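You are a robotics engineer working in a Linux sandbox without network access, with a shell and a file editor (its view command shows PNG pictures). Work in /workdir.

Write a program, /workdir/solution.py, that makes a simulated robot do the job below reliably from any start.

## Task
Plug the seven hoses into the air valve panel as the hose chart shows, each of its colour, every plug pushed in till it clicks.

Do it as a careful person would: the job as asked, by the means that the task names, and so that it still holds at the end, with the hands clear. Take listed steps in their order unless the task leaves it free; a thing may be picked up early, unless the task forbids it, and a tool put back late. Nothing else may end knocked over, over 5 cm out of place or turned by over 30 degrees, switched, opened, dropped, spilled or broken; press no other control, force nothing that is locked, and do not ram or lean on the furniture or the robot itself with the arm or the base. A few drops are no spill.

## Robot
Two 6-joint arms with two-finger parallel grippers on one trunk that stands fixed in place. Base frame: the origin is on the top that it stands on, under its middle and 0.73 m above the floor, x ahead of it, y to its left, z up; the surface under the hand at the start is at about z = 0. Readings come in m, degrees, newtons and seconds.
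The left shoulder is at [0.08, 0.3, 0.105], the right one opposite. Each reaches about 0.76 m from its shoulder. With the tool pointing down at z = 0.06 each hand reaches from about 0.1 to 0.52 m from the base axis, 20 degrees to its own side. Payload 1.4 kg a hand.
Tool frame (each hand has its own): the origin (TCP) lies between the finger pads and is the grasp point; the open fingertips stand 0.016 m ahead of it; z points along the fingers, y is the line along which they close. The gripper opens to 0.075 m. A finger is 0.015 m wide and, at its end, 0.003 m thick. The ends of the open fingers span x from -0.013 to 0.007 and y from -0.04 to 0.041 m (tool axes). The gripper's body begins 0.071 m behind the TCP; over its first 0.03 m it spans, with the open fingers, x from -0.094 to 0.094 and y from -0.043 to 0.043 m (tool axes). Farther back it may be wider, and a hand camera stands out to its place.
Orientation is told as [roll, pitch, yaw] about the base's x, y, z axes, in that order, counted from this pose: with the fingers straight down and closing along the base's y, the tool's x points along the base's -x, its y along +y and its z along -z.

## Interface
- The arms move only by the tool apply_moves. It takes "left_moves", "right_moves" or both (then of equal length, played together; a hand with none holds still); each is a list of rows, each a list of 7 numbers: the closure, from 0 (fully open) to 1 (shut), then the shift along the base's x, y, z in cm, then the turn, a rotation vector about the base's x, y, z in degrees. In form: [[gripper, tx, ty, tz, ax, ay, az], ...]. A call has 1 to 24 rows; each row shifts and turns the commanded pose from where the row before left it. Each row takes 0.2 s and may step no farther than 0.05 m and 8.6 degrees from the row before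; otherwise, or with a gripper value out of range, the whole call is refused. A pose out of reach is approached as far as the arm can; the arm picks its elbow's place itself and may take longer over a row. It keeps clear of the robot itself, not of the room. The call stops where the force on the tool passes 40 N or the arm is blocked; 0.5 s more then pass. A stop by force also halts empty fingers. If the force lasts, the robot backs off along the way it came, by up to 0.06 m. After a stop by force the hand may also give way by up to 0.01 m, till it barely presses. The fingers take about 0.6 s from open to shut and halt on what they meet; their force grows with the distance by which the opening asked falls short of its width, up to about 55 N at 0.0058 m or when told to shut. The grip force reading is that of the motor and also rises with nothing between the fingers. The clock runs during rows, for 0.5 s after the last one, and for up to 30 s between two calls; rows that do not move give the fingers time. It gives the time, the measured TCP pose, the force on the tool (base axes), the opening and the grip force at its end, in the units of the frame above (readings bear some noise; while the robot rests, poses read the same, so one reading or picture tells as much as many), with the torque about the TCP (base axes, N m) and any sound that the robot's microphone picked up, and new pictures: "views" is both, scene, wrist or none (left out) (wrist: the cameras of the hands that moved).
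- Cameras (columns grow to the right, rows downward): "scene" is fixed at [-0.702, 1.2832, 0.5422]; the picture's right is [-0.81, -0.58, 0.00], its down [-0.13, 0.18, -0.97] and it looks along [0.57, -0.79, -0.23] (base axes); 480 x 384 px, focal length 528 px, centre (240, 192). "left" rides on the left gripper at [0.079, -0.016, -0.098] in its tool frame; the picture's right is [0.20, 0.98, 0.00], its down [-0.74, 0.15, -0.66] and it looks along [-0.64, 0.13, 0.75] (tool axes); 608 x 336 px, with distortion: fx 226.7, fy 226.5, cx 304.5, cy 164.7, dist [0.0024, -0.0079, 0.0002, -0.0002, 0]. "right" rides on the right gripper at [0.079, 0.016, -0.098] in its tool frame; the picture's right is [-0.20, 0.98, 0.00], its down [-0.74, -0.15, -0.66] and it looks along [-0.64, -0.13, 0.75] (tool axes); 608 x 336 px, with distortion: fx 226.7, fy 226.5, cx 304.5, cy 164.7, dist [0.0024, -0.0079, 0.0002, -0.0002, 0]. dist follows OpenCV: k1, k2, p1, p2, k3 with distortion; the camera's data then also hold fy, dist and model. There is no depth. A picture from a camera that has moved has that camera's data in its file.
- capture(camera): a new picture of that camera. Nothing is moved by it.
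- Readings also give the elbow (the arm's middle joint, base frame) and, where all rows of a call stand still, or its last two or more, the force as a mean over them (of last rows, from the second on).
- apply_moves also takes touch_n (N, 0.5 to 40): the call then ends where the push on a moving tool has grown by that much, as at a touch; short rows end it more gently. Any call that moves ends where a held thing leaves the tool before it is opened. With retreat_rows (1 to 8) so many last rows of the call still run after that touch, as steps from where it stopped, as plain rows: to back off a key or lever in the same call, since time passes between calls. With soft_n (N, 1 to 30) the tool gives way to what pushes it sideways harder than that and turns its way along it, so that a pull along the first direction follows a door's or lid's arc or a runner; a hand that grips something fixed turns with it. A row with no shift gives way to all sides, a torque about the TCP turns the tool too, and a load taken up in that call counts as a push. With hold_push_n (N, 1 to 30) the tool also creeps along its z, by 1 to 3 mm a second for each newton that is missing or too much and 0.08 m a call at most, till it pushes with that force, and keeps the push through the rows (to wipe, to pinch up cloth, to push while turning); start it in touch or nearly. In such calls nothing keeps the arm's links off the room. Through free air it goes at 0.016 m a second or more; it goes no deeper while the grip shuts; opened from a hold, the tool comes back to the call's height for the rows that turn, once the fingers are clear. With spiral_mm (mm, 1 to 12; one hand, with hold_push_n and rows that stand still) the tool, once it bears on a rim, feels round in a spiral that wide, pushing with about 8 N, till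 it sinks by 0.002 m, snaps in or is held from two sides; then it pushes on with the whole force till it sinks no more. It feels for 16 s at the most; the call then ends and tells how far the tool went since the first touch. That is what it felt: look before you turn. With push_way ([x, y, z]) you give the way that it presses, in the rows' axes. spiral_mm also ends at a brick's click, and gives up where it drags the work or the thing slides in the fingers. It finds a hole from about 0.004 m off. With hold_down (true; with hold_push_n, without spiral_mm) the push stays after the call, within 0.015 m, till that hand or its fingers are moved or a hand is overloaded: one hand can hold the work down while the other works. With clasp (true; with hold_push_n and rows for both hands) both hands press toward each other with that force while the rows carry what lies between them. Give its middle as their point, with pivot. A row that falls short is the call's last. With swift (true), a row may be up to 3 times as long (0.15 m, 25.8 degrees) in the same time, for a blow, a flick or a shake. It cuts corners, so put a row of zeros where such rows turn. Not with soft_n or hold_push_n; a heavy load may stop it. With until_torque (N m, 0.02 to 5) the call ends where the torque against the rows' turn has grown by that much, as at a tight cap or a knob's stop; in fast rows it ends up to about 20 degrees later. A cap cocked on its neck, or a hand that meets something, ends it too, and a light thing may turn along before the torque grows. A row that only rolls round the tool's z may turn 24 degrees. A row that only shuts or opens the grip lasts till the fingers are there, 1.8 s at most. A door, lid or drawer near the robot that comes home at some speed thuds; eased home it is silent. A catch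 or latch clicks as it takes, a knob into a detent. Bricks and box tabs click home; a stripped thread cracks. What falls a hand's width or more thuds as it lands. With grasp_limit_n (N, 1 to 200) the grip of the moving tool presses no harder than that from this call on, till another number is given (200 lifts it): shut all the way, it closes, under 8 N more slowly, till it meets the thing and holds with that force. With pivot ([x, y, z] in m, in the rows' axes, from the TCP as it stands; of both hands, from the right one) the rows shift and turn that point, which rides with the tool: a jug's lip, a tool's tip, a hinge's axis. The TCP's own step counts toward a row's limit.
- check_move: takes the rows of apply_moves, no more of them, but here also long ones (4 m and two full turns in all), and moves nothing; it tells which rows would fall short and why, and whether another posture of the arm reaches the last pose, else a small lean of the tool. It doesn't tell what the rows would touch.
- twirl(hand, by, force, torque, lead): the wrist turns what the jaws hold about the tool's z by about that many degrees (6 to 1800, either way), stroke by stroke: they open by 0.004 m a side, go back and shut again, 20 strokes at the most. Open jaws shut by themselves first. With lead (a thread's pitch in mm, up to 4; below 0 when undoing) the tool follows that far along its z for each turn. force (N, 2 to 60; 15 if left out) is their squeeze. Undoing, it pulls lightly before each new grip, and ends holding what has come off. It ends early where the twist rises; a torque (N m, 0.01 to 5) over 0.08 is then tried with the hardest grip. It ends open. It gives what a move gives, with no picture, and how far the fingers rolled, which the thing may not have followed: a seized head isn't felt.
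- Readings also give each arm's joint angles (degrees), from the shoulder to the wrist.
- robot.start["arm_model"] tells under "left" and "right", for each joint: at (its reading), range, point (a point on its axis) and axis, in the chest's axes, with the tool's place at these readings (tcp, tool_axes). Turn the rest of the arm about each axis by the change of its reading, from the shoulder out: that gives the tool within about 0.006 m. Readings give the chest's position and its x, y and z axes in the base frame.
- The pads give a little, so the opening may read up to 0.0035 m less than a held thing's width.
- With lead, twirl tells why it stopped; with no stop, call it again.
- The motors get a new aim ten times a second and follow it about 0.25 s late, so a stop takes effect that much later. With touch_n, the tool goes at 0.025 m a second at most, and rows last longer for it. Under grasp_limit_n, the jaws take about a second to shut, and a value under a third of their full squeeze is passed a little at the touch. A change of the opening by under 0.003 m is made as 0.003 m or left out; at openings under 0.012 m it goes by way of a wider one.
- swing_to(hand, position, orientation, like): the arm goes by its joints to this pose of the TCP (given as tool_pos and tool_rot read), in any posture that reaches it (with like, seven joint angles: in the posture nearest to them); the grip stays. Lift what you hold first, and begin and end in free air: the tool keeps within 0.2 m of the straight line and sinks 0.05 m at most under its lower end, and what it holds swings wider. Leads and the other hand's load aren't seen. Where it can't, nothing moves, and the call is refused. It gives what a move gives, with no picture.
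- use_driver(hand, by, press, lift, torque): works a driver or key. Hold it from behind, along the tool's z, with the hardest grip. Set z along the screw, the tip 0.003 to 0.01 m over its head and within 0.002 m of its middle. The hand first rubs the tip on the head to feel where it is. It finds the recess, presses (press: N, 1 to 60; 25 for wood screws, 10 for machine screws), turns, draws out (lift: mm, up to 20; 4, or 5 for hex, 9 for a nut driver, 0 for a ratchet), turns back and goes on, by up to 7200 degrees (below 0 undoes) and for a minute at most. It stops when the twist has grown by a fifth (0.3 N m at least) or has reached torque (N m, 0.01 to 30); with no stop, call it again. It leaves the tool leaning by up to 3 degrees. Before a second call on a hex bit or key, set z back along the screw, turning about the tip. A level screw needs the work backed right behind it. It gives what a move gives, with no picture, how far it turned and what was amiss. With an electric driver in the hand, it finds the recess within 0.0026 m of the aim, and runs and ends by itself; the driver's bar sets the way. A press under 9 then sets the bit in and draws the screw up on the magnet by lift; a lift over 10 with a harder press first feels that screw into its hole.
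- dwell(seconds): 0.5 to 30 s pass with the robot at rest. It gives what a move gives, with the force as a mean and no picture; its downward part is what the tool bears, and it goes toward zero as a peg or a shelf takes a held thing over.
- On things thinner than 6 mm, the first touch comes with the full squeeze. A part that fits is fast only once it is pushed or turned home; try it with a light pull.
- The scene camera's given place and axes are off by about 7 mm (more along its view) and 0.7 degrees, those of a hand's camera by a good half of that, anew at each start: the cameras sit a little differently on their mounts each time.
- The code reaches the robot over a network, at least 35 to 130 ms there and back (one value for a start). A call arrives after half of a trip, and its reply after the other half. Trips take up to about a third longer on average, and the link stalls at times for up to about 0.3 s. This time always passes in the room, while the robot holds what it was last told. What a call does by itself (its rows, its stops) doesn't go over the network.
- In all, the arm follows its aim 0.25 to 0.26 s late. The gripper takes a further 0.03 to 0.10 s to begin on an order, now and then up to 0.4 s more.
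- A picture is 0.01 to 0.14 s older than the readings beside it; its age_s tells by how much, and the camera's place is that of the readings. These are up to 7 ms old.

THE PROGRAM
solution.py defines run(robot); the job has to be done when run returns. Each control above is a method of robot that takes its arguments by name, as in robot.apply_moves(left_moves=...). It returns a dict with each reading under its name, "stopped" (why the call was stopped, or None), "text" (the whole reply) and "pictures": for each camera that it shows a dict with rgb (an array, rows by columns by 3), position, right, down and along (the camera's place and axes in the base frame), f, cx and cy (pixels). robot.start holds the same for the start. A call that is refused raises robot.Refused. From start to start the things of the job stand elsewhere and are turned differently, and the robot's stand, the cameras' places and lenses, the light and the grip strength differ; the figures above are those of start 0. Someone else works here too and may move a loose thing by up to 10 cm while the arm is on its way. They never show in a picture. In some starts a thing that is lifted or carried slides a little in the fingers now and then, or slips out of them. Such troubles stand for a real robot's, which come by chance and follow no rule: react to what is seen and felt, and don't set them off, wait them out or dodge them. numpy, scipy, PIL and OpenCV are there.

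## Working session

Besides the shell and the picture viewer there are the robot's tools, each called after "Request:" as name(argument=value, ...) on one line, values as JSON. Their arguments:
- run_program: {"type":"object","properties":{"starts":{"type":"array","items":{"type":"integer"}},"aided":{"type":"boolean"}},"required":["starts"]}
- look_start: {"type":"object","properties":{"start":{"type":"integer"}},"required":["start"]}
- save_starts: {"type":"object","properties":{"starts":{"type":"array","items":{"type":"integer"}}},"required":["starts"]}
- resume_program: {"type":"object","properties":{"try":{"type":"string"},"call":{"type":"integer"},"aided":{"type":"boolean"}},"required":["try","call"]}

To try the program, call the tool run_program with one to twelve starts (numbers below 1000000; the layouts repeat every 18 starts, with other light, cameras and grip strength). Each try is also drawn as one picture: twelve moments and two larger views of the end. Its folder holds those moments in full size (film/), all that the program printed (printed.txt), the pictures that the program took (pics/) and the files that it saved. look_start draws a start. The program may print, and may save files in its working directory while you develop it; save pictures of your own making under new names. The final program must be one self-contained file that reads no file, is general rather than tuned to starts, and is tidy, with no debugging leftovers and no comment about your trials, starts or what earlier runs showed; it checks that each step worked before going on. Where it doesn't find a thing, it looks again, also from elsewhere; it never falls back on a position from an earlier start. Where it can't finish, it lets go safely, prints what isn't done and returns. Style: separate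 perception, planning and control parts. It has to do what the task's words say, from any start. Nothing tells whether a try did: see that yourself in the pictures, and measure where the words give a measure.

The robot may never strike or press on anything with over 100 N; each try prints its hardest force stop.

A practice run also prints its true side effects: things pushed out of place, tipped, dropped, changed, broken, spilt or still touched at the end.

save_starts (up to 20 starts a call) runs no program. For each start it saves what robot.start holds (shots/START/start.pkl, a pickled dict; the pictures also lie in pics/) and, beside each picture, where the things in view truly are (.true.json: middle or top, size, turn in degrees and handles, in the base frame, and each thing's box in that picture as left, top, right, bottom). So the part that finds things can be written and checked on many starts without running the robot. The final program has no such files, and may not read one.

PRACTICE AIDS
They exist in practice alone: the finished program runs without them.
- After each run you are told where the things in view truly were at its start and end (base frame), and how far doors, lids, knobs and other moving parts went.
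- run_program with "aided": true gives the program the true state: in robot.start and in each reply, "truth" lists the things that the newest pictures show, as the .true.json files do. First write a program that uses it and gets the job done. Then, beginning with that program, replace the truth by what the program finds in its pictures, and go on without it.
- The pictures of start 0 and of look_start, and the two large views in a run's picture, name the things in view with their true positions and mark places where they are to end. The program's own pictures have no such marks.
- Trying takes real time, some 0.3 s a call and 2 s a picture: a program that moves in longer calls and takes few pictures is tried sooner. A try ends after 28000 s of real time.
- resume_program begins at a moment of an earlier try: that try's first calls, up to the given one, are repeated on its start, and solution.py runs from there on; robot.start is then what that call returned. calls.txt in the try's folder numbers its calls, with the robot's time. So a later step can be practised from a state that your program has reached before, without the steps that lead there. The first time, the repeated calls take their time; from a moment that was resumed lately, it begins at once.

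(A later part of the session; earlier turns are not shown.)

```bash
cd /workdir; sed -n 285,324p src/i_job.py; sed -n 1,14p src/h_hand.py; cat src/g_arm.py
```

```text
            self.calibration.see_fingers(side, View(self.robot.start["pictures"][side]), hand.arm.width)
        views = [self.take_in(view) for view in self.find_panel()]
        for side, hand in self.hands.items():
            lens = View(self.robot.start["pictures"][side]).at(self.calibration.mount(side))
            hand.viewpoints = Viewpoints(self.world, side, lens.cut_off(gripper_horizon(lens, side, FULL_OPENING)))
        self.survey(lambda: all(len(self.world.loose(colour)) >= 2 * [hose.colour for hose in CHART].count(colour)
                                for colour in COLOURS), views)

    def run(self):
        self.prepare()
        for _ in range(self.ROUNDS):
            for hose in CHART:
                self.connect(hose)
            with contextlib.suppress(Trouble):
                self.inspect()
            if all(map(self.is_done, CHART)):
                return

    def finish(self):
        """Takes the hands away and tells what is not done."""
        self.let_go()
        for side, hand in self.hands.items():
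            for _ in range(2):
                with contextlib.suppress(Trouble):
                    hand.travel(self.rest_pose(side), self.world.soft_things())
                    break
        for hose in CHART:
            if not self.is_done(hose):
                print(f"Not done: the {hose.colour} hose from socket {hose.sockets[0]} to {hose.sockets[1]}.")
        if all(map(self.is_done, CHART)):
            print("All seven hoses are plugged in.")


def run(robot):
    job = Job(robot)
    try:
        job.run()
    except Trouble as trouble:
        print(f"Stopped: {trouble}.")
    job.finish()


class Hand:
    """What one arm can do: travel, look, and take, stand up, insert and put back a plug."""

    LIGHT_GRIP = 5
    # Where the plug's tip is set down on a socket's collar, across and along the fingers.
    COLLAR_SPOTS = np.array([(5, 0), (-5, 0), (0, 5), (5, 0)]) * MM
    # Steps of a push: how far the plug's tip is aimed under the socket's mouth, the force, and a lean.
    PUSH = ([(0.005, 1, 0, 0)] * 2
            + [(0.007, 4, 0, 0), (0.009, 8, 0, 0), (0.011, 12, 0, 0), (0.012, 16, 0, 0), (0.014, 20, 0, 0)])
    FIRM_PUSH = [(0.015, 24, 0, 0), (0.015, 27, 0, 0)]
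    WOBBLE = [(0.014, 24, 0.045 * math.cos(a), 0.045 * math.sin(a)) for a in np.arange(12) * math.pi / 5] + FIRM_PUSH
    PULLS = ((4, 8, 12, 15), (18, 21), (24, 27))


# ======================================================================================
# Control
# ======================================================================================

class Trouble(Exception):
    """A step has not worked out."""


class Stuck(Trouble):
    """Another try at the same step would fare no better."""


def read_pose(reply, side):
    R = Rotation.from_euler("xyz", reply[side + "_tool_rot"], degrees=True).as_matrix()
    return Pose(np.array(reply[side + "_tool_pos"]), R @ np.diag([-1.0, 1.0, -1.0]))


def line(start, end, step=0.03, angle=0.11):
    """Poses on the straight way to the end, without the start."""
    twist = start.twist_to(end)
    count = max(1, math.ceil(np.linalg.norm(twist[:3]) / step), math.ceil(np.linalg.norm(twist[3:]) / angle))
    return [start.moved(twist * k / count) for k in range(1, count + 1)]


class Arm:
    """Moves one tool to true poses; each joint is led by as much as its friction holds it back."""

    FRICTION = np.array([0.39, 0.88, 0.92, 0.72, 0.53, 0.54])
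    STIFFNESS = np.radians([80.0, 80.0, 80.0, 10.0, 10.0, 10.0])
    SHOULDER = np.eye(6)[1]

    def __init__(self, robot, side, calibration):
        self.robot, self.side, self.calibration = robot, side, calibration
        self.kinematics = calibration.kinematics[side]
        self.lead, self.load, self.closure = np.zeros(6), np.zeros(6), 0.0
        self.clicks = self.pops = 0
        self._read(robot.start)
        self.goal = self.q

    def _read(self, reply):
        self.reply = reply
        self.q = self.kinematics.inverse(read_pose(reply, self.side))
        self.width = reply[self.side + "_grip_width"]
        self.force = np.array(reply[self.side + "_contact_force"])
        self.clicks += "snap" in reply["text"] or "click" in reply["text"]
        self.pops += "pop" in reply["text"]
        self.calibration.arm_moved(self.side, self.q)

    @property
    def tool(self):
        return self.calibration.tool(self.side, self.q)

    def _rows(self, path, loads, eagerness):
        """Rows that lead the joints along a path, with the aim and the lead that they end on."""
        rows, lead, last = [], self.lead, self.goal
        aim = self.kinematics.forward(last + lead + self.load)
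        for q, load in zip(path, loads):
            lead = np.clip(lead + eagerness * (q - last), -self.FRICTION, self.FRICTION)
            last = q
            for pose in line(aim, self.kinematics.forward(q + lead + load), 0.048, 0.145):
                twist = aim.twist_to(pose)
                rows.append([self.closure, *(twist[:3] * 100), *np.degrees(twist[3:])])
                aim = pose
        return rows, lead

    def load_for(self, q, point, force):
        """How far the joints' aims must lie ahead for the tool to press with a force at a point."""
        _, at, axes = self.kinematics.chain(q)
        return np.cross(axes, point - at) @ force / self.STIFFNESS

    def send(self, rows, **options):
        moves = {self.side + "_moves": [[float(v) for v in row] for row in rows]}
        try:
            self._read(self.robot.apply_moves(**moves, **options))
        except self.robot.Refused as refusal:
            raise Trouble(f"a move was refused: {refusal}") from refusal
        return self.reply

    def still(self, count=1):
        return [[self.closure, 0, 0, 0, 0, 0, 0]] * count

    def follow(self, path, loads=None, rest=2, touching=False, eagerness=8, **options):
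        """Runs through joint readings; returns why it was stopped, or None.

        In free air it starts from where the arm is; in touch, from where it was last aimed.
        """
        if not touching:
            self.goal = self.q
        loads = [np.zeros(6)] * len(path) if loads is None else loads
        rows, self.lead = self._rows(path, loads, eagerness)
        rows += self.still(rest)
        self.goal, self.load = path[-1], loads[-1]
        for first in range(0, len(rows), 24):
            stopped = self.send(rows[first:first + 24], **options)["stopped"]
            if stopped:
                self.goal, self.load = self.q, np.zeros(6)
                if "now the measured one" in stopped:
                    self.lead = np.zeros(6)
                return stopped
        return None

    def dip_way(self, point):
        """How a point of the tool moves for each degree that the shoulder alone lowers it."""
        _, at, axes = self.kinematics.chain(self.q)
        return np.cross(axes[1], point - at[1]) * math.pi / 180

    def dip(self, point, depth, force, touching=False):
        """Lowers a point by the shoulder alone, with the other joints at ease, so that it keeps its way."""
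        start = self.goal if touching else self.q
        step = self.SHOULDER * (depth / -self.dip_way(point)[2] + self.load_for(self.q, point, -force * UP))
        self.follow([start + step * share for share in (0.2, 0.5, 1)], [(self.SHOULDER - 1) * self.lead] * 3,
                    rest=1, touching=touching, eagerness=1e4)

    def rise(self, point, height):
        """Ends a dip and lifts the point by this much."""
        shoulder = self.q + height / self.dip_way(point)[2]
        self.follow([np.where(self.SHOULDER, shoulder, self.goal)], [self.load], rest=1, touching=True, eagerness=1e4)

    def nudge(self, point, twist):
        """Shifts and turns a point a little before a dip, with as few joints reversing as can be."""
        _, at, axes = self.kinematics.chain(self.q)
        weights, way = np.diag([1, 1, 0.35, 0.02, 0.02, 0.005]), self.dip_way(point)
        weights[:2, 2] = -way[:2] / way[2]
        effect = math.pi / 180 * weights @ np.vstack([np.cross(axes, point - at).T, axes.T])
        doubt, options = (effect ** 2).sum(0), []
        for used in grid(*[(0, 1)] * 6):
            step = np.linalg.solve((effect * used).T @ (effect * used) + np.diag(0.06 * doubt),
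                                   (effect * used).T @ weights @ twist)
            turning = np.abs(np.sign(step) - self.lead / self.FRICTION) * used
            options.append((((effect @ step - weights @ twist) ** 2).sum()
                            + doubt @ (0.06 * step ** 2 + 0.01 * turning ** 2 + 0.015 * used), step * used))
        step = min(options, key=lambda option: option[0])[1]
        self.follow([self.q + step], [-self.lead * (step == 0)], rest=1, eagerness=1e4)

    def grip(self, opening, force=200):
        self.closure = 1 - opening / FULL_OPENING
        self.send(self.still(), grasp_limit_n=force)

    def picture(self):
        """What the hand's camera shows past the gripper, posed in the tool frame."""
        view = View(self.robot.capture(camera=self.side)["pictures"][self.side]).at(self.calibration.mount(self.side))
        return view.cut_off(gripper_horizon(view, self.side, self.width))
```

```bash
cd /workdir; cat src/f_plan.py
```

```text
# ======================================================================================
# Planning: ways, viewpoints, grasps and insertions
# ======================================================================================

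def joint_line(start, end, step=7.0):
    """Joint readings on the straight way to the end, without the start."""
    count = math.ceil(np.abs(end - start).max() / step)
    return [start + (end - start) * k / count for k in range(1, count + 1)]


def raised(kinematics, q, level, reach):
    """Joint readings with the tool at least this high and this far out, as nearly as the arm can."""
    tool = kinematics.forward(q)
    outward = max(0.0, reach - np.linalg.norm((tool.p - kinematics.base)[:2]))
    if tool.p[2] > level - 0.01 and not outward:
        return q
    out = heading(-kinematics.sign * math.radians(q[0]))
    for lean, inward in sorted(grid(np.arange(0, 0.9, 0.15), np.arange(0, 0.2, 0.025)).tolist(),
                               key=lambda option: option[0] + 12 * option[1]):
        lifted = kinematics.inverse(Pose(np.r_[tool.p[:2], max(level, tool.p[2])] + (outward - inward) * out,
                                         turn(np.cross(out, UP) * lean) @ tool.R))
        if lifted is not None and kinematics.margin(lifted) > 1:
            return lifted
    return q


def tautness(slack):
    """What it costs to leave a hose no more than this much slack."""
    return (max(0.0, 0.08 - slack) / 0.035) ** 2


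def plan_route(world, soft, side, start, end, opening, held, leash, lift):
    """The joint path that lifts, crosses and lowers the hand with the least risk, or None.

    leash is the socket of the held plug's hose and the side on which it leaves the fingers; lift is
    the least level of the crossing.
    """
    calibration, options = world.calibration, {}
    kinematics = calibration.kinematics[side]
    for reach, level in itertools.product((0.0, 0.22), np.maximum((0.0, 0.075, 0.1, 0.13, 0.17, 0.21, 0.26), lift)):
        stops = [start, raised(kinematics, start, level, reach), raised(kinematics, end, level, reach), end]
        if np.array(stops).tobytes() in options:
            continue
        path = [q for a, b in zip(stops, stops[1:]) for q in joint_line(a, b)] or [end]
        checked = [q for a, b in zip(stops, stops[1:]) for q in joint_line(a, b, 4.0)][:-1]
        cost, least = 0.03 * len(checked), 1.0
        for q in checked:
            tool = calibration.tool(side, q)
            gap = world.clearance(side, tool, opening)
            if held is not None:
                gap = min(gap, world.gaps((tool @ held).apply([UP * STEM_END]))[0] - 0.004)
            if leash is not None:
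                cost += 0.2 * tautness(world.held_slack(leash[0], tool, held, leash[1]))
            cost += 3 * max(0.0, 1 - gap / 0.02) ** 2 + 0.3 * soft.cost(side, tool, opening, 0.02)
            least = min(least, gap)
        options[np.array(stops).tobytes()] = (cost if least > -0.004 else np.inf, path)
    cost, path = min(options.values(), key=lambda option: option[0])
    return path if cost < np.inf else None


class Viewpoints:
    """Poses of one hand from which to look, and the choice of the next one."""

    def __init__(self, world, side, lens):
        """lens is a view from this hand, with the open fingers cut out."""
        self.world, self.side = world, side
        self.lens, self.tools, joints = lens.at(Pose(np.zeros(3), np.eye(3))), [], []
        kinematics = world.calibration.kinematics[side]
        for swing, reach, z, roll, lean in grid(kinematics.sign * np.radians(np.arange(-78, 91, 12)),
                                                np.arange(0.15, 0.5, 0.055), (0.11, 0.15, 0.21), np.radians((-90, -45, 0, 45, 90)), (0.0, 0.45)):
            R = leaning(swing, lean) @ turn(UP * roll)
            tool = Pose(np.r_[kinematics.base[:2], z] + reach * heading(swing), R)
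            q = kinematics.inverse(tool)
            if q is not None and kinematics.margin(q) > 0:
                self.tools.append(tool)
                joints.append(q)
        cameras = [tool @ world.calibration.mount(side) for tool in self.tools]
        self.joints, self.eyes = np.array(joints), np.array([camera.p for camera in cameras])
        self.axes = np.array([camera.R for camera in cameras])

    def sight(self, points):
        """For each pose and point: whether it is in the picture, and the ray to it."""
        rays = points - self.eyes[:, None]
        return self.lens.shows(rays @ self.axes, border=20), rays

    def best(self, gains, q, soft):
        """The best worth and pose among those that are free, given what each would show."""
        worth = gains / (1 + np.abs(self.joints - q)[:, :5].max(1) / 120 + np.abs(self.joints - q)[:, 5] / 300)
        best = (0.0, None)
        for k in np.argsort(-worth)[:400]:
            tool = self.tools[k]
            if worth[k] <= best[0]:
                break
            if (self.world.calibration.margin(self.side, tool) > 3
                    and self.world.clearance(self.side, tool, FULL_OPENING) > 0.02):
                value = worth[k] / (1 + 4 * soft.cost(self.side, tool, FULL_OPENING, 0.02))
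                best = max(best, (value, tool), key=lambda option: option[0])
        return best

    def to_cover(self, points, weights, q, soft):
        """The pose that shows the most of these places on the table."""
        shown, rays = self.sight(points)
        steep = np.linalg.norm(rays, axis=2) < np.minimum(0.36, -2.0 * rays[..., 2])
        return self.best((shown & steep) @ weights, q, soft)

    def to_inspect(self, points, views, q, soft, near=0.2):
        """The pose that shows these points from near by and from a new side."""
        shown, rays = self.sight(points)
        gains = shown * np.minimum(1, near / np.linalg.norm(rays, axis=2)) ** 2
        for view in views:
            parallax = np.linalg.norm(unit(rays) - unit(points - view.pose.p), axis=2)
            gains *= np.where(view.shows(points), np.minimum(1, parallax / 0.8), 1)
        panel, boxes = self.world.calibration.panel, panel_boxes(tuple(self.world.seated))
        boxes = boxes[box_distance(panel.local(points), boxes).min(0, initial=1.0) > 0]
        for k in np.nonzero(gains.any(1))[0]:
            gains[k] *= first_hit(boxes, panel.local(self.eyes[k]), rays[k] @ panel.R) > 0.98
        return self.best(gains.sum(1), q, soft)


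@dataclass
class Grasp:
    """A way to take a plug: with which hand, along which line, and how it then lies in the tool.

    outlet is the side of the tool's x on which the hose leaves the fingers.
    """
    side: str
    plug: Plug
    closing: np.ndarray
    held: Pose
    outlet: int

    @property
    def tool(self):
        return tool_for(self.plug.pose.p, self.plug.axis, self.closing, self.held)


@dataclass
class Insertion:
    """How a plug goes into a socket.

    A hose's first plug is brought in low from the outset, so that the other one trails to the landing.
    """
    socket: int
    closing: np.ndarray
    outset: Pose = None
    landing: np.ndarray = None

    def tool(self, world, held, height=BODY_HALF - STEM_END):
        """The tool's pose with the plug's tip this high over the socket's mouth."""
        return tool_for(world.mouth(self.socket) + UP * (height + STEM_END), -UP, self.closing, held)


class MouthSearch:
    """The odds of where a socket's mouth truly is, given where the plug's tip has missed it."""

    def __init__(self, seen):
        self.places = seen + grid(*[np.arange(-4, 4.1, 0.25) * MM] * 2, [0.0])
        self.odds = self.bell(seen, 0.0008) + 0.08 * self.bell(seen, 0.002)

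    def bell(self, middle, width):
        return np.exp(-0.5 * (np.linalg.norm((self.places - middle)[:, :2], axis=1) / width) ** 2)

    def missed(self, place):
        self.odds *= 1 - 0.93 * np.minimum(1, 1.3 * self.bell(place, 0.0008))

    def best(self):
        size = math.isqrt(len(self.odds))
        return self.places[cv2.GaussianBlur(self.odds.reshape(size, size), (0, 0), 2.5).argmax()]


@dataclass
class Swivel:
    """A push against a block's wall that turns the plug between the pads until it points down."""
    spot: np.ndarray
    inward: np.ndarray
    sense: int
    slope: float
    angle: float

    TIP_HEIGHT = 0.012

    def pose(self, world, held, share, gap=0.0):
        """The tool's pose, the plug in the tool and its tip when this share of the turn is done."""
        panel = world.calibration.panel
        inward, slope = panel.R @ self.inward, self.slope + share * (math.pi / 2 - self.slope)
        sin, cos = math.sin(slope), math.cos(slope)
        off = max(STEM_RADIUS * sin, 0.0068 * sin - (STEM_END - BODY_HALF) * cos) + gap
        tip = panel.apply(self.spot) - inward * off + UP * (self.TIP_HEIGHT + STEM_RADIUS * cos)
        held, axis = swivelled(held, (1 - share) * hold_angle(held) + share * self.angle), inward * cos - UP * sin
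        return tool_for(tip - STEM_END * axis, axis, self.sense * skew(UP) @ inward, held), held, tip


class Planner:
    """Chooses how to bring the next plug of a hose into a socket.

    A hose is begun at an outer socket, so that its other plug comes to lie on free table; where its own
    sockets do not serve, the first plug waits in another one and is moved last. Each choice comes with a
    cost; daring adds chance to the costs, so that a new try differs from one that failed.
    """

    NO_LANDING, WAITING, FETCHING = 15.0, 3.0, 30.0
    SPOTS = [(np.r_[a + (b - a) * t, 0.0], heading(wall[4])) for wall in WALLS for a, b in [(wall[:2], wall[2:4])]
             for t in np.linspace(0, 1, 2 + int(np.linalg.norm(b - a) / 0.025))]

    def __init__(self, world, hose, daring=0.0):
        self.world, self.hose, self.length = world, hose, HOSE_LENGTHS[hose.colour]
        self.random, self.daring = np.random.default_rng(int(1000 * daring)), daring
        self.soft, self.anchor = SoftThings(world.soft_things()), next(iter(world.ends(hose)), None)
        self.sockets = [n for n in hose.sockets if n not in world.seated]
        if self.anchor is None:
            self.sockets = [n for n in self.sockets if n in OUTER_SOCKETS]
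            if min(map(self.socket_cost, self.sockets), default=np.inf) > 2 * self.WAITING + 2:
                self.sockets = [n for n in OUTER_SOCKETS if n not in world.seated and min(
                    np.linalg.norm(SOCKETS[n] - SOCKETS[m]) for m in hose.sockets) < self.length - 0.1]

    def pose_cost(self, side, tool, opening, soft, squeeze=0.0):
        """What speaks against a pose; it may lie by the squeeze too low."""
        margin = self.world.calibration.margin(side, tool)
        if margin < 3:
            return np.inf
        clearance = self.world.clearance(side, tool.shifted(1.5 * squeeze * UP), opening) - 0.5 * squeeze
        if clearance < 0:
            return np.inf
        return (max(0.0, 1 - margin / 12) + max(0.0, 1 - clearance / 0.005) + soft.cost(side, tool, opening)
                + self.daring * self.random.random())

    def leash_cost(self, tool, held, outlet):
        slack = 1.0 if self.anchor is None else self.world.held_slack(self.anchor, tool, held, outlet)
        return tautness(slack) if slack > 0.025 else np.inf

    def landing_cost(self, place, way):
        """How hard it would be to take the hose's free plug and insert it, if it lay here and pointed this way."""
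        world = self.world
        edge = box_distance(world.calibration.panel.local([place]), np.r_[PLATE, -1, 1][None])[0, 0]
        if edge < 0 or world.chart_gap(place[None])[0] < 0.06:
            return np.inf
        cost = 3 * max(0.0, 1 - edge / 0.05) + np.clip(
            1 - np.linalg.norm(self.soft.points - place, axis=1) / 0.06, 0, 1) @ self.soft.weights / 4
        for aside in (-0.03, 0.03):
            centre, closing, options = place + aside * np.cross(UP, way), np.cross(UP, way), [self.NO_LANDING]
            for side, sign, degrees in itertools.product(SIDES, (1, -1), (170, 150, 10)):
                tool = tool_for(centre, unit(way - 0.2 * UP), sign * closing, holding(math.radians(degrees), END_HOLD))
                taking = self.pose_cost(side, tool, PICK_OPENING, self.soft, 0.005) if tool.R[2, 2] < 0 else np.inf
                if taking < min(options):
                    options.append(taking + self.ending_cost(side, degrees, 1 if degrees > 90 else -1))
            cost += min(options) / 2
        return cost

    def landings(self):
        """Where the hose's free plug had best lie: costs and places."""
        mouth, options = self.world.mouth(self.anchor) * (1, 1, 0), []
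        seated = np.reshape([self.world.mouth(n) * (1, 1, 0) - mouth for n in self.world.seated if n != self.anchor], (-1, 3))
        for angle, distance in grid(np.radians(np.arange(0, 360, 15)), np.arange(self.length - TRAIL_SLACK, 0.12, -0.045)):
            way = heading(angle)
            across = np.linalg.norm(seated - np.outer(np.clip(seated @ way, 0, distance), way), axis=1)
            place = mouth + distance * way + UP * 0.01
            arch = 30 * (self.length - TRAIL_SLACK - distance)
            options.append((self.landing_cost(place, way) + arch + np.clip(1.5 - across / 0.03, 0, 1).sum(), place))
        return sorted((option for option in options if option[0] < np.inf), key=lambda option: option[0])

    @property
    def best_landing(self):
        return min([self.NO_LANDING] + [cost for cost, _ in self.landings])

    @functools.cache
    def sequel(self, socket):
        """The planner for the hose's other plug once this one is in the socket."""
        world = copy.copy(self.world)
        world.seated = {**world.seated, socket: self.hose}
        return Planner(world, self.hose, self.daring)

    def laid_out(self, side, held, insertion, tool):
        """The insertion with the best outset and landing for a hand now at this pose, with their cost."""
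        mouth, base = self.world.mouth(insertion.socket), self.world.calibration.kinematics[side].base
        best = (np.inf, insertion)
        for cost, place in self.sequel(insertion.socket).landings:
            cost += 2 * np.linalg.norm(place - tool.p)
            for beyond in (0.07, 0.04, 0.015, -0.01) if cost < best[0] else ():
                centre = place + beyond * unit((place - mouth) * (1, 1, 0)) + UP * 0.075
                swing = np.angle(complex(*(centre - base)[:2]) / complex(*(mouth - base)[:2]))
                for lean in (0.0, 0.3, -0.3):
                    axis = turn(lean * unit(np.cross(centre - base, UP))) @ -UP
                    outset = tool_for(centre, axis, turn(UP * swing) @ insertion.closing, held)
                    total = cost + 15 * (0.07 - beyond) + abs(lean) + self.pose_cost(side, outset, 0.013, self.soft)
                    if total < best[0]:
                        best = (total, Insertion(insertion.socket, insertion.closing, outset, place))
        return best

    @functools.cache
    def socket_cost(self, socket):
        """What the rest of the hose will cost once this plug is in the socket."""
        if self.anchor is None:
            return self.sequel(socket).best_landing + self.WAITING * (socket not in self.hose.sockets)
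        return sum(min(self.reach_cost(side, self.anchor) + self.reach_cost(side, last) for side in SIDES)
                   for last in self.sockets if last != socket)

    def reach_cost(self, side, socket):
        margin = max(self.world.calibration.margin(side, Insertion(socket, heading(angle)).tool(
            self.world, holding(1.2, END_HOLD), 0.02)) for angle in np.arange(12) * math.pi / 6)
        return min(self.NO_LANDING, max(0.0, 15 - margin) ** 2 / 50)

    def lay_down(self, side, held, outlet, tool):
        """The pose over free table at which a hand that is now at this pose had best let go of a plug, or None."""
        landings = (self.sequel(min(self.sockets, key=self.socket_cost)) if self.anchor is None else self).landings
        best = (np.inf, None)
        for (cost, place), angle in itertools.product(landings[:8], np.radians(np.arange(0, 360, 30))):
            pose = Pose(place + 0.06 * UP, leaning(angle, 0.0))
            cost += (self.pose_cost(side, pose, PICK_OPENING, self.soft) + self.leash_cost(pose, held, outlet)
                     + 2 * np.linalg.norm(place - tool.p) + 0.2 * np.linalg.norm(turn_between(tool.R, pose.R)))
            best = min(best, (cost, pose), key=lambda option: option[0])
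        return best[1]

    def distance_cost(self, place):
        """What it costs to bring a plug from this place to the best of the sockets."""
        costs = np.array([self.socket_cost(socket) for socket in self.sockets])
        return (5 * np.linalg.norm([self.world.mouth(socket) - place for socket in self.sockets], axis=1)
                + costs - costs.min()).min()

    def insertions(self, side, held, outlet):
        """All ways to push this held plug home, with their costs."""
        options, kinematics = [], self.world.calibration.kinematics[side]
        slant = 4 * max(0.0, abs(hold_angle(held) - math.radians(82)) - math.radians(12))
        for socket, angle in itertools.product(self.sockets, np.radians(np.arange(0, 360, 15))):
            insertion = Insertion(socket, heading(angle))
            tool = insertion.tool(self.world, held)
            if self.world.calibration.margin(side, tool.shifted(0.03 * UP)) < 2:
                continue
            cost = self.pose_cost(side, tool, 0.025, self.soft) + self.leash_cost(tool, held, outlet)
            if cost < np.inf:
                _, at, axes = kinematics.chain(kinematics.inverse(tool))
                levers = np.cross(axes[3:], self.world.mouth(socket) - at[3:])[:, 2]
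                cost += slant + (np.linalg.norm(levers) / 0.07) ** 2
                options.append((cost + self.socket_cost(socket), insertion))
        return options

    @functools.cache
    def insertion_cost(self, side, degrees, outlet):
        if not UPRIGHT[0] < math.radians(degrees) < UPRIGHT[1]:
            return np.inf
        return min((cost for cost, _ in self.insertions(side, holding(math.radians(degrees), END_HOLD), outlet)),
                   default=np.inf)

    def insertion(self, side, held, outlet, q):
        """The best insertion from these joint readings, with its cost."""
        kinematics, best = self.world.calibration.kinematics[side], (np.inf, np.inf, None)
        options = [(cost + ((kinematics.inverse(insertion.tool(self.world, held))[5] - q[5]) / 150) ** 2, cost, insertion)
                   for cost, insertion in self.insertions(side, held, outlet)]
        options.sort(key=lambda option: option[0])
        for socket in self.sockets:
            for total, cost, insertion in [option for option in options if option[2].socket == socket][:3]:
                if self.anchor is None:
                    extra, insertion = self.laid_out(side, held, insertion, kinematics.forward(q))
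                    total += min(extra, self.NO_LANDING) - self.sequel(socket).best_landing
                best = min(best, (total, cost, insertion), key=lambda option: option[0])
        return best[1:]

    @functools.cache
    def wall_cost(self, side, spot, sense, slope, degrees, outlet):
        """The cost of standing at a wall with the plug at this slope and at this angle in the tool."""
        swivel = Swivel(*self.SPOTS[spot], sense, math.radians(slope), 0.0)
        tool, held, _ = swivel.pose(self.world, holding(math.radians(degrees), END_HOLD), 0.0)
        if self.world.calibration.margin(side, tool.shifted(0.03 * UP)) < 2:
            return np.inf
        return (self.pose_cost(side, tool, 0.013, self.soft) + 0.5 * max(0.0, 0.9 + tool.R[2, 2]) / 0.1
                + 0.5 * self.leash_cost(tool, held, outlet))

    def swivels(self, side, degrees, outlet):
        """All ways to stand a plug upright that lies at this angle in the tool; costs include the insertion."""
        options = []
        for end, spot, slope in itertools.product((60, 70, 80, 90), range(len(self.SPOTS)), (25, 40, 55, 70)):
            sense, cost = int(np.sign(degrees - end)), 1.0 + self.insertion_cost(side, end, outlet)
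            if abs(degrees - end) >= 15 and cost < np.inf and (slope < 70 or abs(degrees - end) < 45):
                cost += self.wall_cost(side, spot, sense, slope, degrees, outlet)
                if cost < np.inf:
                    cost += self.wall_cost(side, spot, sense, 90, end, outlet) + self.spot_cost(spot)
                    options.append((cost, Swivel(*self.SPOTS[spot], sense, math.radians(slope), math.radians(end))))
        return [option for option in options if option[0] < np.inf]

    @functools.cache
    def spot_cost(self, spot):
        return 0.6 * self.distance_cost(self.world.calibration.panel.apply(self.SPOTS[spot][0]))

    def swivel(self, side, held, outlet, q):
        """The best swivel from these joint readings, with its cost."""
        calibration = self.world.calibration

        def total(option):
            start = calibration.kinematics[side].inverse(option[1].pose(self.world, held, 0.0)[0])
            return np.inf if start is None else option[0] + (np.abs(start - q).max() / 150) ** 2

        degrees = 5 * round(math.degrees(hold_angle(held)) / 5)
        for cost, swivel in sorted(self.swivels(side, degrees, outlet), key=total):
            tools = [swivel.pose(self.world, held, share)[0] for share in np.linspace(0, 1, 6)]
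            if all(calibration.margin(side, tool) > 1 and self.world.clearance(side, tool, 0.013) > -0.001
                   for tool in tools):
                return cost, swivel
        return np.inf, None

    @functools.cache
    def ending_cost(self, side, degrees, outlet):
        direct = self.insertion_cost(side, degrees, outlet)
        return min([direct] + [cost for cost, _ in self.swivels(side, degrees, outlet)])

    def grasps(self, plug, squeeze):
        """All ways to take the plug, with their costs."""
        hose = [] if self.anchor is None else self.world.hanging_hose(self.anchor, plug)
        soft, options = SoftThings(self.world.soft_things(plug) + hose), []
        back = -plug.axis if self.anchor is None else 0.5 * unit(self.world.outlet(self.anchor) - plug.rear) - plug.axis
        for degrees, spin in itertools.product(range(-30, 211, 10), np.radians(np.arange(0, 360, 10))):
            closing = plug.pose.R @ heading(spin)
            for along in (END_HOLD, MIDDLE_HOLD) if 60 <= degrees <= 110 else (END_HOLD,):
                held = holding(math.radians(degrees), along)
                tool = tool_for(plug.pose.p, plug.axis, closing, held)
                if tool.R[2, 2] > -0.5:
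                    continue
                for side in SIDES:
                    cost = self.pose_cost(side, tool, PICK_OPENING, soft, squeeze)
                    above = tool.shifted(0.04 * approach_way(plug, tool))
                    if cost < np.inf:
                        cost += (0.5 * self.pose_cost(side, above, PICK_OPENING, soft) + 0.5 * abs(closing[2])
                                 + (1 + tool.R[2, 2]) * (3 if self.anchor is None else 7))
                        grasp = Grasp(side, plug, closing, held, 1 if back @ tool.R[:, 0] > 0 else -1)
                        options.append((cost + 0.5 * (along == END_HOLD), degrees, grasp))
        return options

    def grasp(self, plugs, active):
        """The best grasp on any of the plugs, with its cost; the active side is preferred.

        At worst it only serves to fetch the plug and to lay it down where it is easier to take.
        """
        best = (np.inf, None)
        for squeeze in (0.0055, 0.009):
            options = [(cost + distance + 0.4 * (grasp.side != active), degrees, grasp)
                       for plug in plugs for distance in [self.distance_cost(plug.pose.p)]
                       for cost, degrees, grasp in self.grasps(plug, squeeze)]
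            for cost, degrees, grasp in sorted(options, key=lambda option: option[0]):
                if cost < best[0]:
                    direct = hold_place(grasp.held) > END_HOLD + MM
                    rest = (self.insertion_cost if direct else self.ending_cost)(grasp.side, degrees, grasp.outlet)
                    best = min(best, (cost + min(rest, self.FETCHING), grasp), key=lambda option: option[0])
            if best[1] is not None:
                break
        return best


def approach_way(plug, tool):
    """The direction from which the open fingers come to a plug."""
    return UP if abs(plug.axis[2]) < 0.4 else unit(UP - 2 * tool.R[:, 2])
```

```bash
cd /workdir; cat src/e_world.py
```

```text
# ======================================================================================
# Planning: what stands where
# ======================================================================================

@functools.cache
def hand_model(side, opening):
    """The hand as boxes in the tool frame, points on them, and the room that each point needs."""
    x0, thickness, z0, z1 = FINGER_STEPS.T
    finger = np.c_[x0, 0 * x0 + 0.0075, 0 * x0 + opening / 2, thickness + opening / 2, z0, z1]

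    def mirrored(boxes):
        return boxes[:, [0, 1, 3, 2, 4, 5]] * [1, 1, -1, -1, 1, 1]

    boxes = np.vstack([finger, mirrored(finger), HAND_BOXES if side == "left" else mirrored(HAND_BOXES)])
    points = np.vstack([grid(*[np.linspace(low, high, 2 + int((high - low) / 0.016)) for low, high in box.reshape(3, 2)])
                        for box in boxes])
    points = points[(box_distance(points, boxes).min(1) > -1e-6) & (points[:, 2] > -0.135)]
    return boxes, points, 0.06 * (FINGERTIP - points[:, 2])


@functools.cache
def solids(filled):
    """All that a hand can knock against on the panel, as boxes in the panel's frame."""
    collars = [(x - 0.008, x + 0.008, y - 0.008, y + 0.008, 0, COLLAR_TOP) for x, y in SOCKETS.values()]
    return np.vstack([panel_boxes(filled), collars, np.r_[PLATE, 0, PLATE_TOP]])


def misfit(a, b):
    """How unlike the two ends of an untouched hose these plugs lie."""
    gap = b.pose.p - a.pose.p
    return (abs(np.linalg.norm(gap) - PLUG_SPACING) / 0.03 + np.linalg.norm(a.axis - b.axis)
            + abs(gap @ (a.axis + b.axis)) / 0.1)


def pair_up(plugs):
    """The pairs among plugs of one colour that lie like the two ends of one hose."""
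    def best(rest):
        if len(rest) < 2:
            return 0.0, []
        options = [best(rest[1:])]
        for other in rest[1:]:
            if misfit(rest[0], other) < 2:
                cost, pairs = best([plug for plug in rest[1:] if plug is not other])
                options.append((cost + misfit(rest[0], other) - 2, pairs + [(rest[0], other)]))
        return min(options, key=lambda option: option[0])

    return best(list(plugs)[:10])[1]


class World:
    """The panel with its seated plugs, the chart and the loose plugs, as far as they are known."""

    def __init__(self, calibration):
        self.calibration = calibration
        self.dot, self.seated, self.plugs = None, {}, []

    def mouth(self, socket):
        return self.calibration.panel.apply(np.r_[SOCKETS[socket], COLLAR_TOP])

    def outlet(self, socket):
        """Where the hose leaves a plug that is seated in this socket."""
        return self.mouth(socket) + UP * (BODY_HALF - CONE_END)

    def seat(self, socket):
        return plug_pose(self.mouth(socket) + UP * BODY_HALF, -UP)

    def note(self, plug):
        """Enters a loose plug in place of what was known there; returns whether it is new."""
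        twins = [other for other in self.loose(plug.colour) if np.linalg.norm(other.pose.p - plug.pose.p) < 0.015]
        self.forget(*twins)
        self.plugs.append(plug)
        return not twins

    def forget(self, *plugs):
        self.plugs = [plug for plug in self.plugs if plug not in plugs]

    def loose(self, colour):
        return [plug for plug in self.plugs if plug.colour == colour]

    def pairs(self):
        return [pair for colour in COLOURS for pair in pair_up(self.loose(colour))]

    def partner(self, plug):
        return next((b if a is plug else a for a, b in self.pairs() if plug in (a, b)), None)

    def unbegun(self, colour):
        """How many hoses of this colour are in no socket."""
        return sum(hose.colour == colour and not self.ends(hose) for hose in CHART)

    def rested(self, plug):
        """The plug set on the table or the plate, if it was seen to be in it or just over it."""
        rings = BODY_RINGS + CONE_RINGS + STEM_RINGS
        points = self.calibration.panel.local(plug.pose.apply([UP * z for _, z in rings]))
        floor = PLATE_TOP * (box_distance(points, np.r_[PLATE, -1, 1][None])[:, 0] < -0.002)
        gap = (points[:, 2] - floor - np.array(rings)[:, 0] * math.sqrt(1 - min(1.0, plug.axis[2] ** 2))).min()
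        return Plug(plug.colour, plug.pose.shifted(-gap * UP * (gap < 0.003)), plug.score)

    def ends(self, hose):
        return [socket for socket, other in self.seated.items() if other == hose]

    def slack(self, anchor, point, way):
        """How much hose is left over if it runs from its socket to a point that it leaves in this direction."""
        chord = self.outlet(anchor) - point
        bends = np.arccos(np.clip([-unit(chord)[2], unit(chord) @ way], -1, 1))
        return HOSE_LENGTHS[self.seated[anchor].colour] - np.linalg.norm(chord) - 0.016 * (bends - np.sin(bends)).sum()

    def held_slack(self, anchor, tool, held, outlet):
        """The same for a hose that leaves the fingers on this side of the tool's x."""
        rear = held.apply(UP * CONE_END)
        gate = np.array([max(rear[0], 0.012) if outlet > 0 else min(rear[0], -0.008 - 0.7 * (PAD - rear)[2]),
                         0.0, rear[2] - 0.8 * (PAD - rear)[2]])
        return self.slack(anchor, tool.apply(gate), outlet * tool.R[:, 0]) - 1.3 * np.linalg.norm(gate - rear)

    def chart_gap(self, points):
        """Distance from the chart's stand; without its dot, from wherever it may be."""
        x, y, z = self.calibration.panel.local(points).T
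        front, beside = PLATE[1] + 0.005, np.abs(y + 0.01) - 0.34
        if self.dot is not None:
            front = np.maximum(front, self.dot[0] - CHART_FOOT - 0.13 * np.abs(y - self.dot[1]))
            beside = np.maximum(y - self.dot[1] - CHART_LEFT, self.dot[1] - CHART_RIGHT - y)
        ahead = (front - x) * math.cos(CHART_LEAN) + z * math.sin(CHART_LEAN)
        return np.max([ahead, beside, z - CHART_TOP], axis=0)

    def gaps(self, points):
        """Each point's distance from the nearest hard thing."""
        posts = np.linalg.norm(points[:, None, :2] - POSTS[:, :2], axis=2) - POSTS[:, 2]
        gaps = np.min([points[:, 2], self.chart_gap(points), np.maximum(posts, points[:, 2:] - POSTS[:, 3]).min(1)], 0)
        local = self.calibration.panel.local(points)
        near = (local[:, 2] < 0.11) & (np.abs(local[:, :2]) < (0.18, 0.22)).all(1)
        gaps[near] = np.minimum(gaps[near], box_distance(local[near], solids(tuple(self.seated))).min(1, initial=1.0))
        return gaps

    def clearance(self, side, tool, opening):
        _, points, room = hand_model(side, opening)
        return (self.gaps(tool.apply(points)) - room).min()

    def headroom(self, side, tool, opening):
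        """How far the hand can sink before it meets the table or the panel."""
        points, boxes = self.calibration.panel.local(tool.apply(hand_model(side, opening)[1])), solids(tuple(self.seated))
        over = ((points[:, None, :2] > boxes[:, [0, 2]]) & (points[:, None, :2] < boxes[:, [1, 3]])).all(2)
        return (points[:, 2] - (over * boxes[:, 5]).max(1)).min()

    def soft_things(self, without=None):
        """Points on the hoses and loose plugs, each with what it costs to touch it."""
        things = [(np.zeros((0, 3)), 0.0)]
        for hose in CHART:
            if len(self.ends(hose)) == 2:
                a, b = map(self.outlet, self.ends(hose))
                things.append((hose_curve(a, UP, b, UP, HOSE_LENGTHS[hose.colour]), 0.1))
        for a, b in self.pairs():
            if without not in (a, b):
                things.append((hose_curve(a.rear, -a.axis, b.rear, -b.axis, HOSE_LENGTHS[a.colour]), 0.5))
        things += [(plug.pose.apply(np.outer(np.linspace(CONE_END, STEM_END, 6), UP)), 1.0)
                   for plug in self.plugs if plug is not without]
        return things

    def hanging_hose(self, anchor, plug=None):
        """The same for a hose with one plug seated; without the other's place, wherever it may hang."""
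        start, length = self.outlet(anchor), HOSE_LENGTHS[self.seated[anchor].colour]
        if plug is not None:
            curve = hose_curve(start, UP, plug.rear, -plug.axis, length)
            play = 0.018 * np.sin(np.linspace(0, math.pi, len(curve)))[:, None]
            aside = unit(np.cross(UP, plug.rear - start))
            return [(curve + play * way, 0.1) for way in (0 * UP, UP, UP / 2 + aside, UP / 2 - aside)]
        return [(hose_curve(start, UP, start + 0.06 * heading(angle) - 0.02 * UP, UP, length), 0.05)
                for angle in np.arange(6) * math.pi / 3]


class SoftThings:
    """Tells how badly a hand would brush against things that give way."""

    def __init__(self, things):
        self.points = np.vstack([points for points, _ in things])
        self.weights = np.concatenate([np.full(len(points), weight) for points, weight in things])

    def cost(self, side, tool, opening, margin=0.01):
        local = tool.local(self.points)
        near = (np.abs(local - [0, 0, -0.08]) < np.add((0.1, 0.065, 0.1), margin)).all(1)
        gaps = box_distance(local[near], hand_model(side, opening)[0]).min(1, initial=1.0)
        return float(np.clip(1 - gaps / margin, 0, 1) @ self.weights[near])


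class PlugSearch:
    """The search within a radius for a plug in any posture that is not among the known ones.

    With an anchor it has to be the free plug of the hose in that socket. places tells where to look next.
    """

    def __init__(self, world, colour, middle, radius, likely, anchor):
        self.world, self.colour, self.anchor, self.area = world, colour, anchor, (middle, radius)
        self.likely, self.views, self.plug, self.sure = likely * (1, 1, 0), [], None, False
        self.places = self.likely + grid((-0.05, 0, 0.05), (-0.05, 0, 0.05), [0.015])
        self.loose = world.loose(colour) if world.unbegun(colour) else []

    def is_new(self, points):
        new = np.ones(len(points), bool)
        for plug in self.loose:
            new &= np.linalg.norm((points - plug.pose.p)[:, :2], axis=1) > 0.022
        for socket in self.world.seated:
            new &= np.linalg.norm(points - self.world.seat(socket).p, axis=1) > 0.018
        return new

    def allowed(self, points):
        middle, radius = self.area
        return ((self.world.gaps(points) > 0.003) & (np.linalg.norm((points - middle)[:, :2], axis=1) < radius)
                & self.is_new(points))

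    def lies_in_a_pair(self, plug):
        """Whether a view shows the plug beside another one, as the two of an untouched hose lie."""
        def distance(points):
            return np.linalg.norm((points - plug.pose.p)[..., :2], axis=-1)

        return any(distance(one.pose.p) < 0.025 and misfit(one, other) < 1 for view in self.views for one, other in
                   itertools.permutations(find_lying_plugs(view, self.colour, lambda points: distance(points) < 0.08), 2))

    def likelihood(self, plug):
        """How likely this is the wanted plug; zero or less if it is not to be taken for it."""
        if not self.is_new(plug.pose.p[None])[0]:
            return 0.0
        if self.anchor is None:
            return plug.score
        if self.world.unbegun(self.colour) and self.lies_in_a_pair(plug):
            return 0.0
        ties = np.mean([joined(view, self.colour, self.world.seat(self.anchor).p, plug.pose.p) for view in self.views])
        return plug.score + 0.3 * ties - 15 * max(0.0, -self.world.slack(self.anchor, plug.rear, -plug.axis))

    def best(self, views, least):
        found = [(self.likelihood(plug), plug) for plug in find_plugs(views, self.colour, self.allowed, *self.area)]
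        likelihood, plug = max(found, key=lambda option: option[0], default=(0.0, None))
        return self.world.rested(plug) if likelihood > least else None

    def add(self, view):
        self.views.append(view)
        if len(self.views) > 1:
            self.plug = self.best(self.views, 0.3) or (self.best(self.views[-2:], 0.75) if self.views[2:] else None)
        if self.plug is not None:
            self.places = self.plug.pose.apply(np.outer((-0.012, 0.0, 0.012), UP))
            shares = [plug_share(view, self.colour, self.plug.pose) or 0.0 for view in self.views]
            self.sure = sum(share > 0.5 for share in shares) >= 3 or self.plug.score > 0.88
            return
        middle, radius = self.area
        hints = plug_hints(self.views, self.colour, self.allowed, middle, radius)
        around = [middle * (1, 1, 0) + share * radius * heading(angle) + UP * z
                  for share, angle, z in grid((0.25, 0.5, 0.8), np.arange(12) * math.pi / 6, (0.01, 0.045))]
        self.places = hints[np.argsort(np.linalg.norm(hints - self.likely, axis=1))[:12]] if len(hints) else np.array(around)
```

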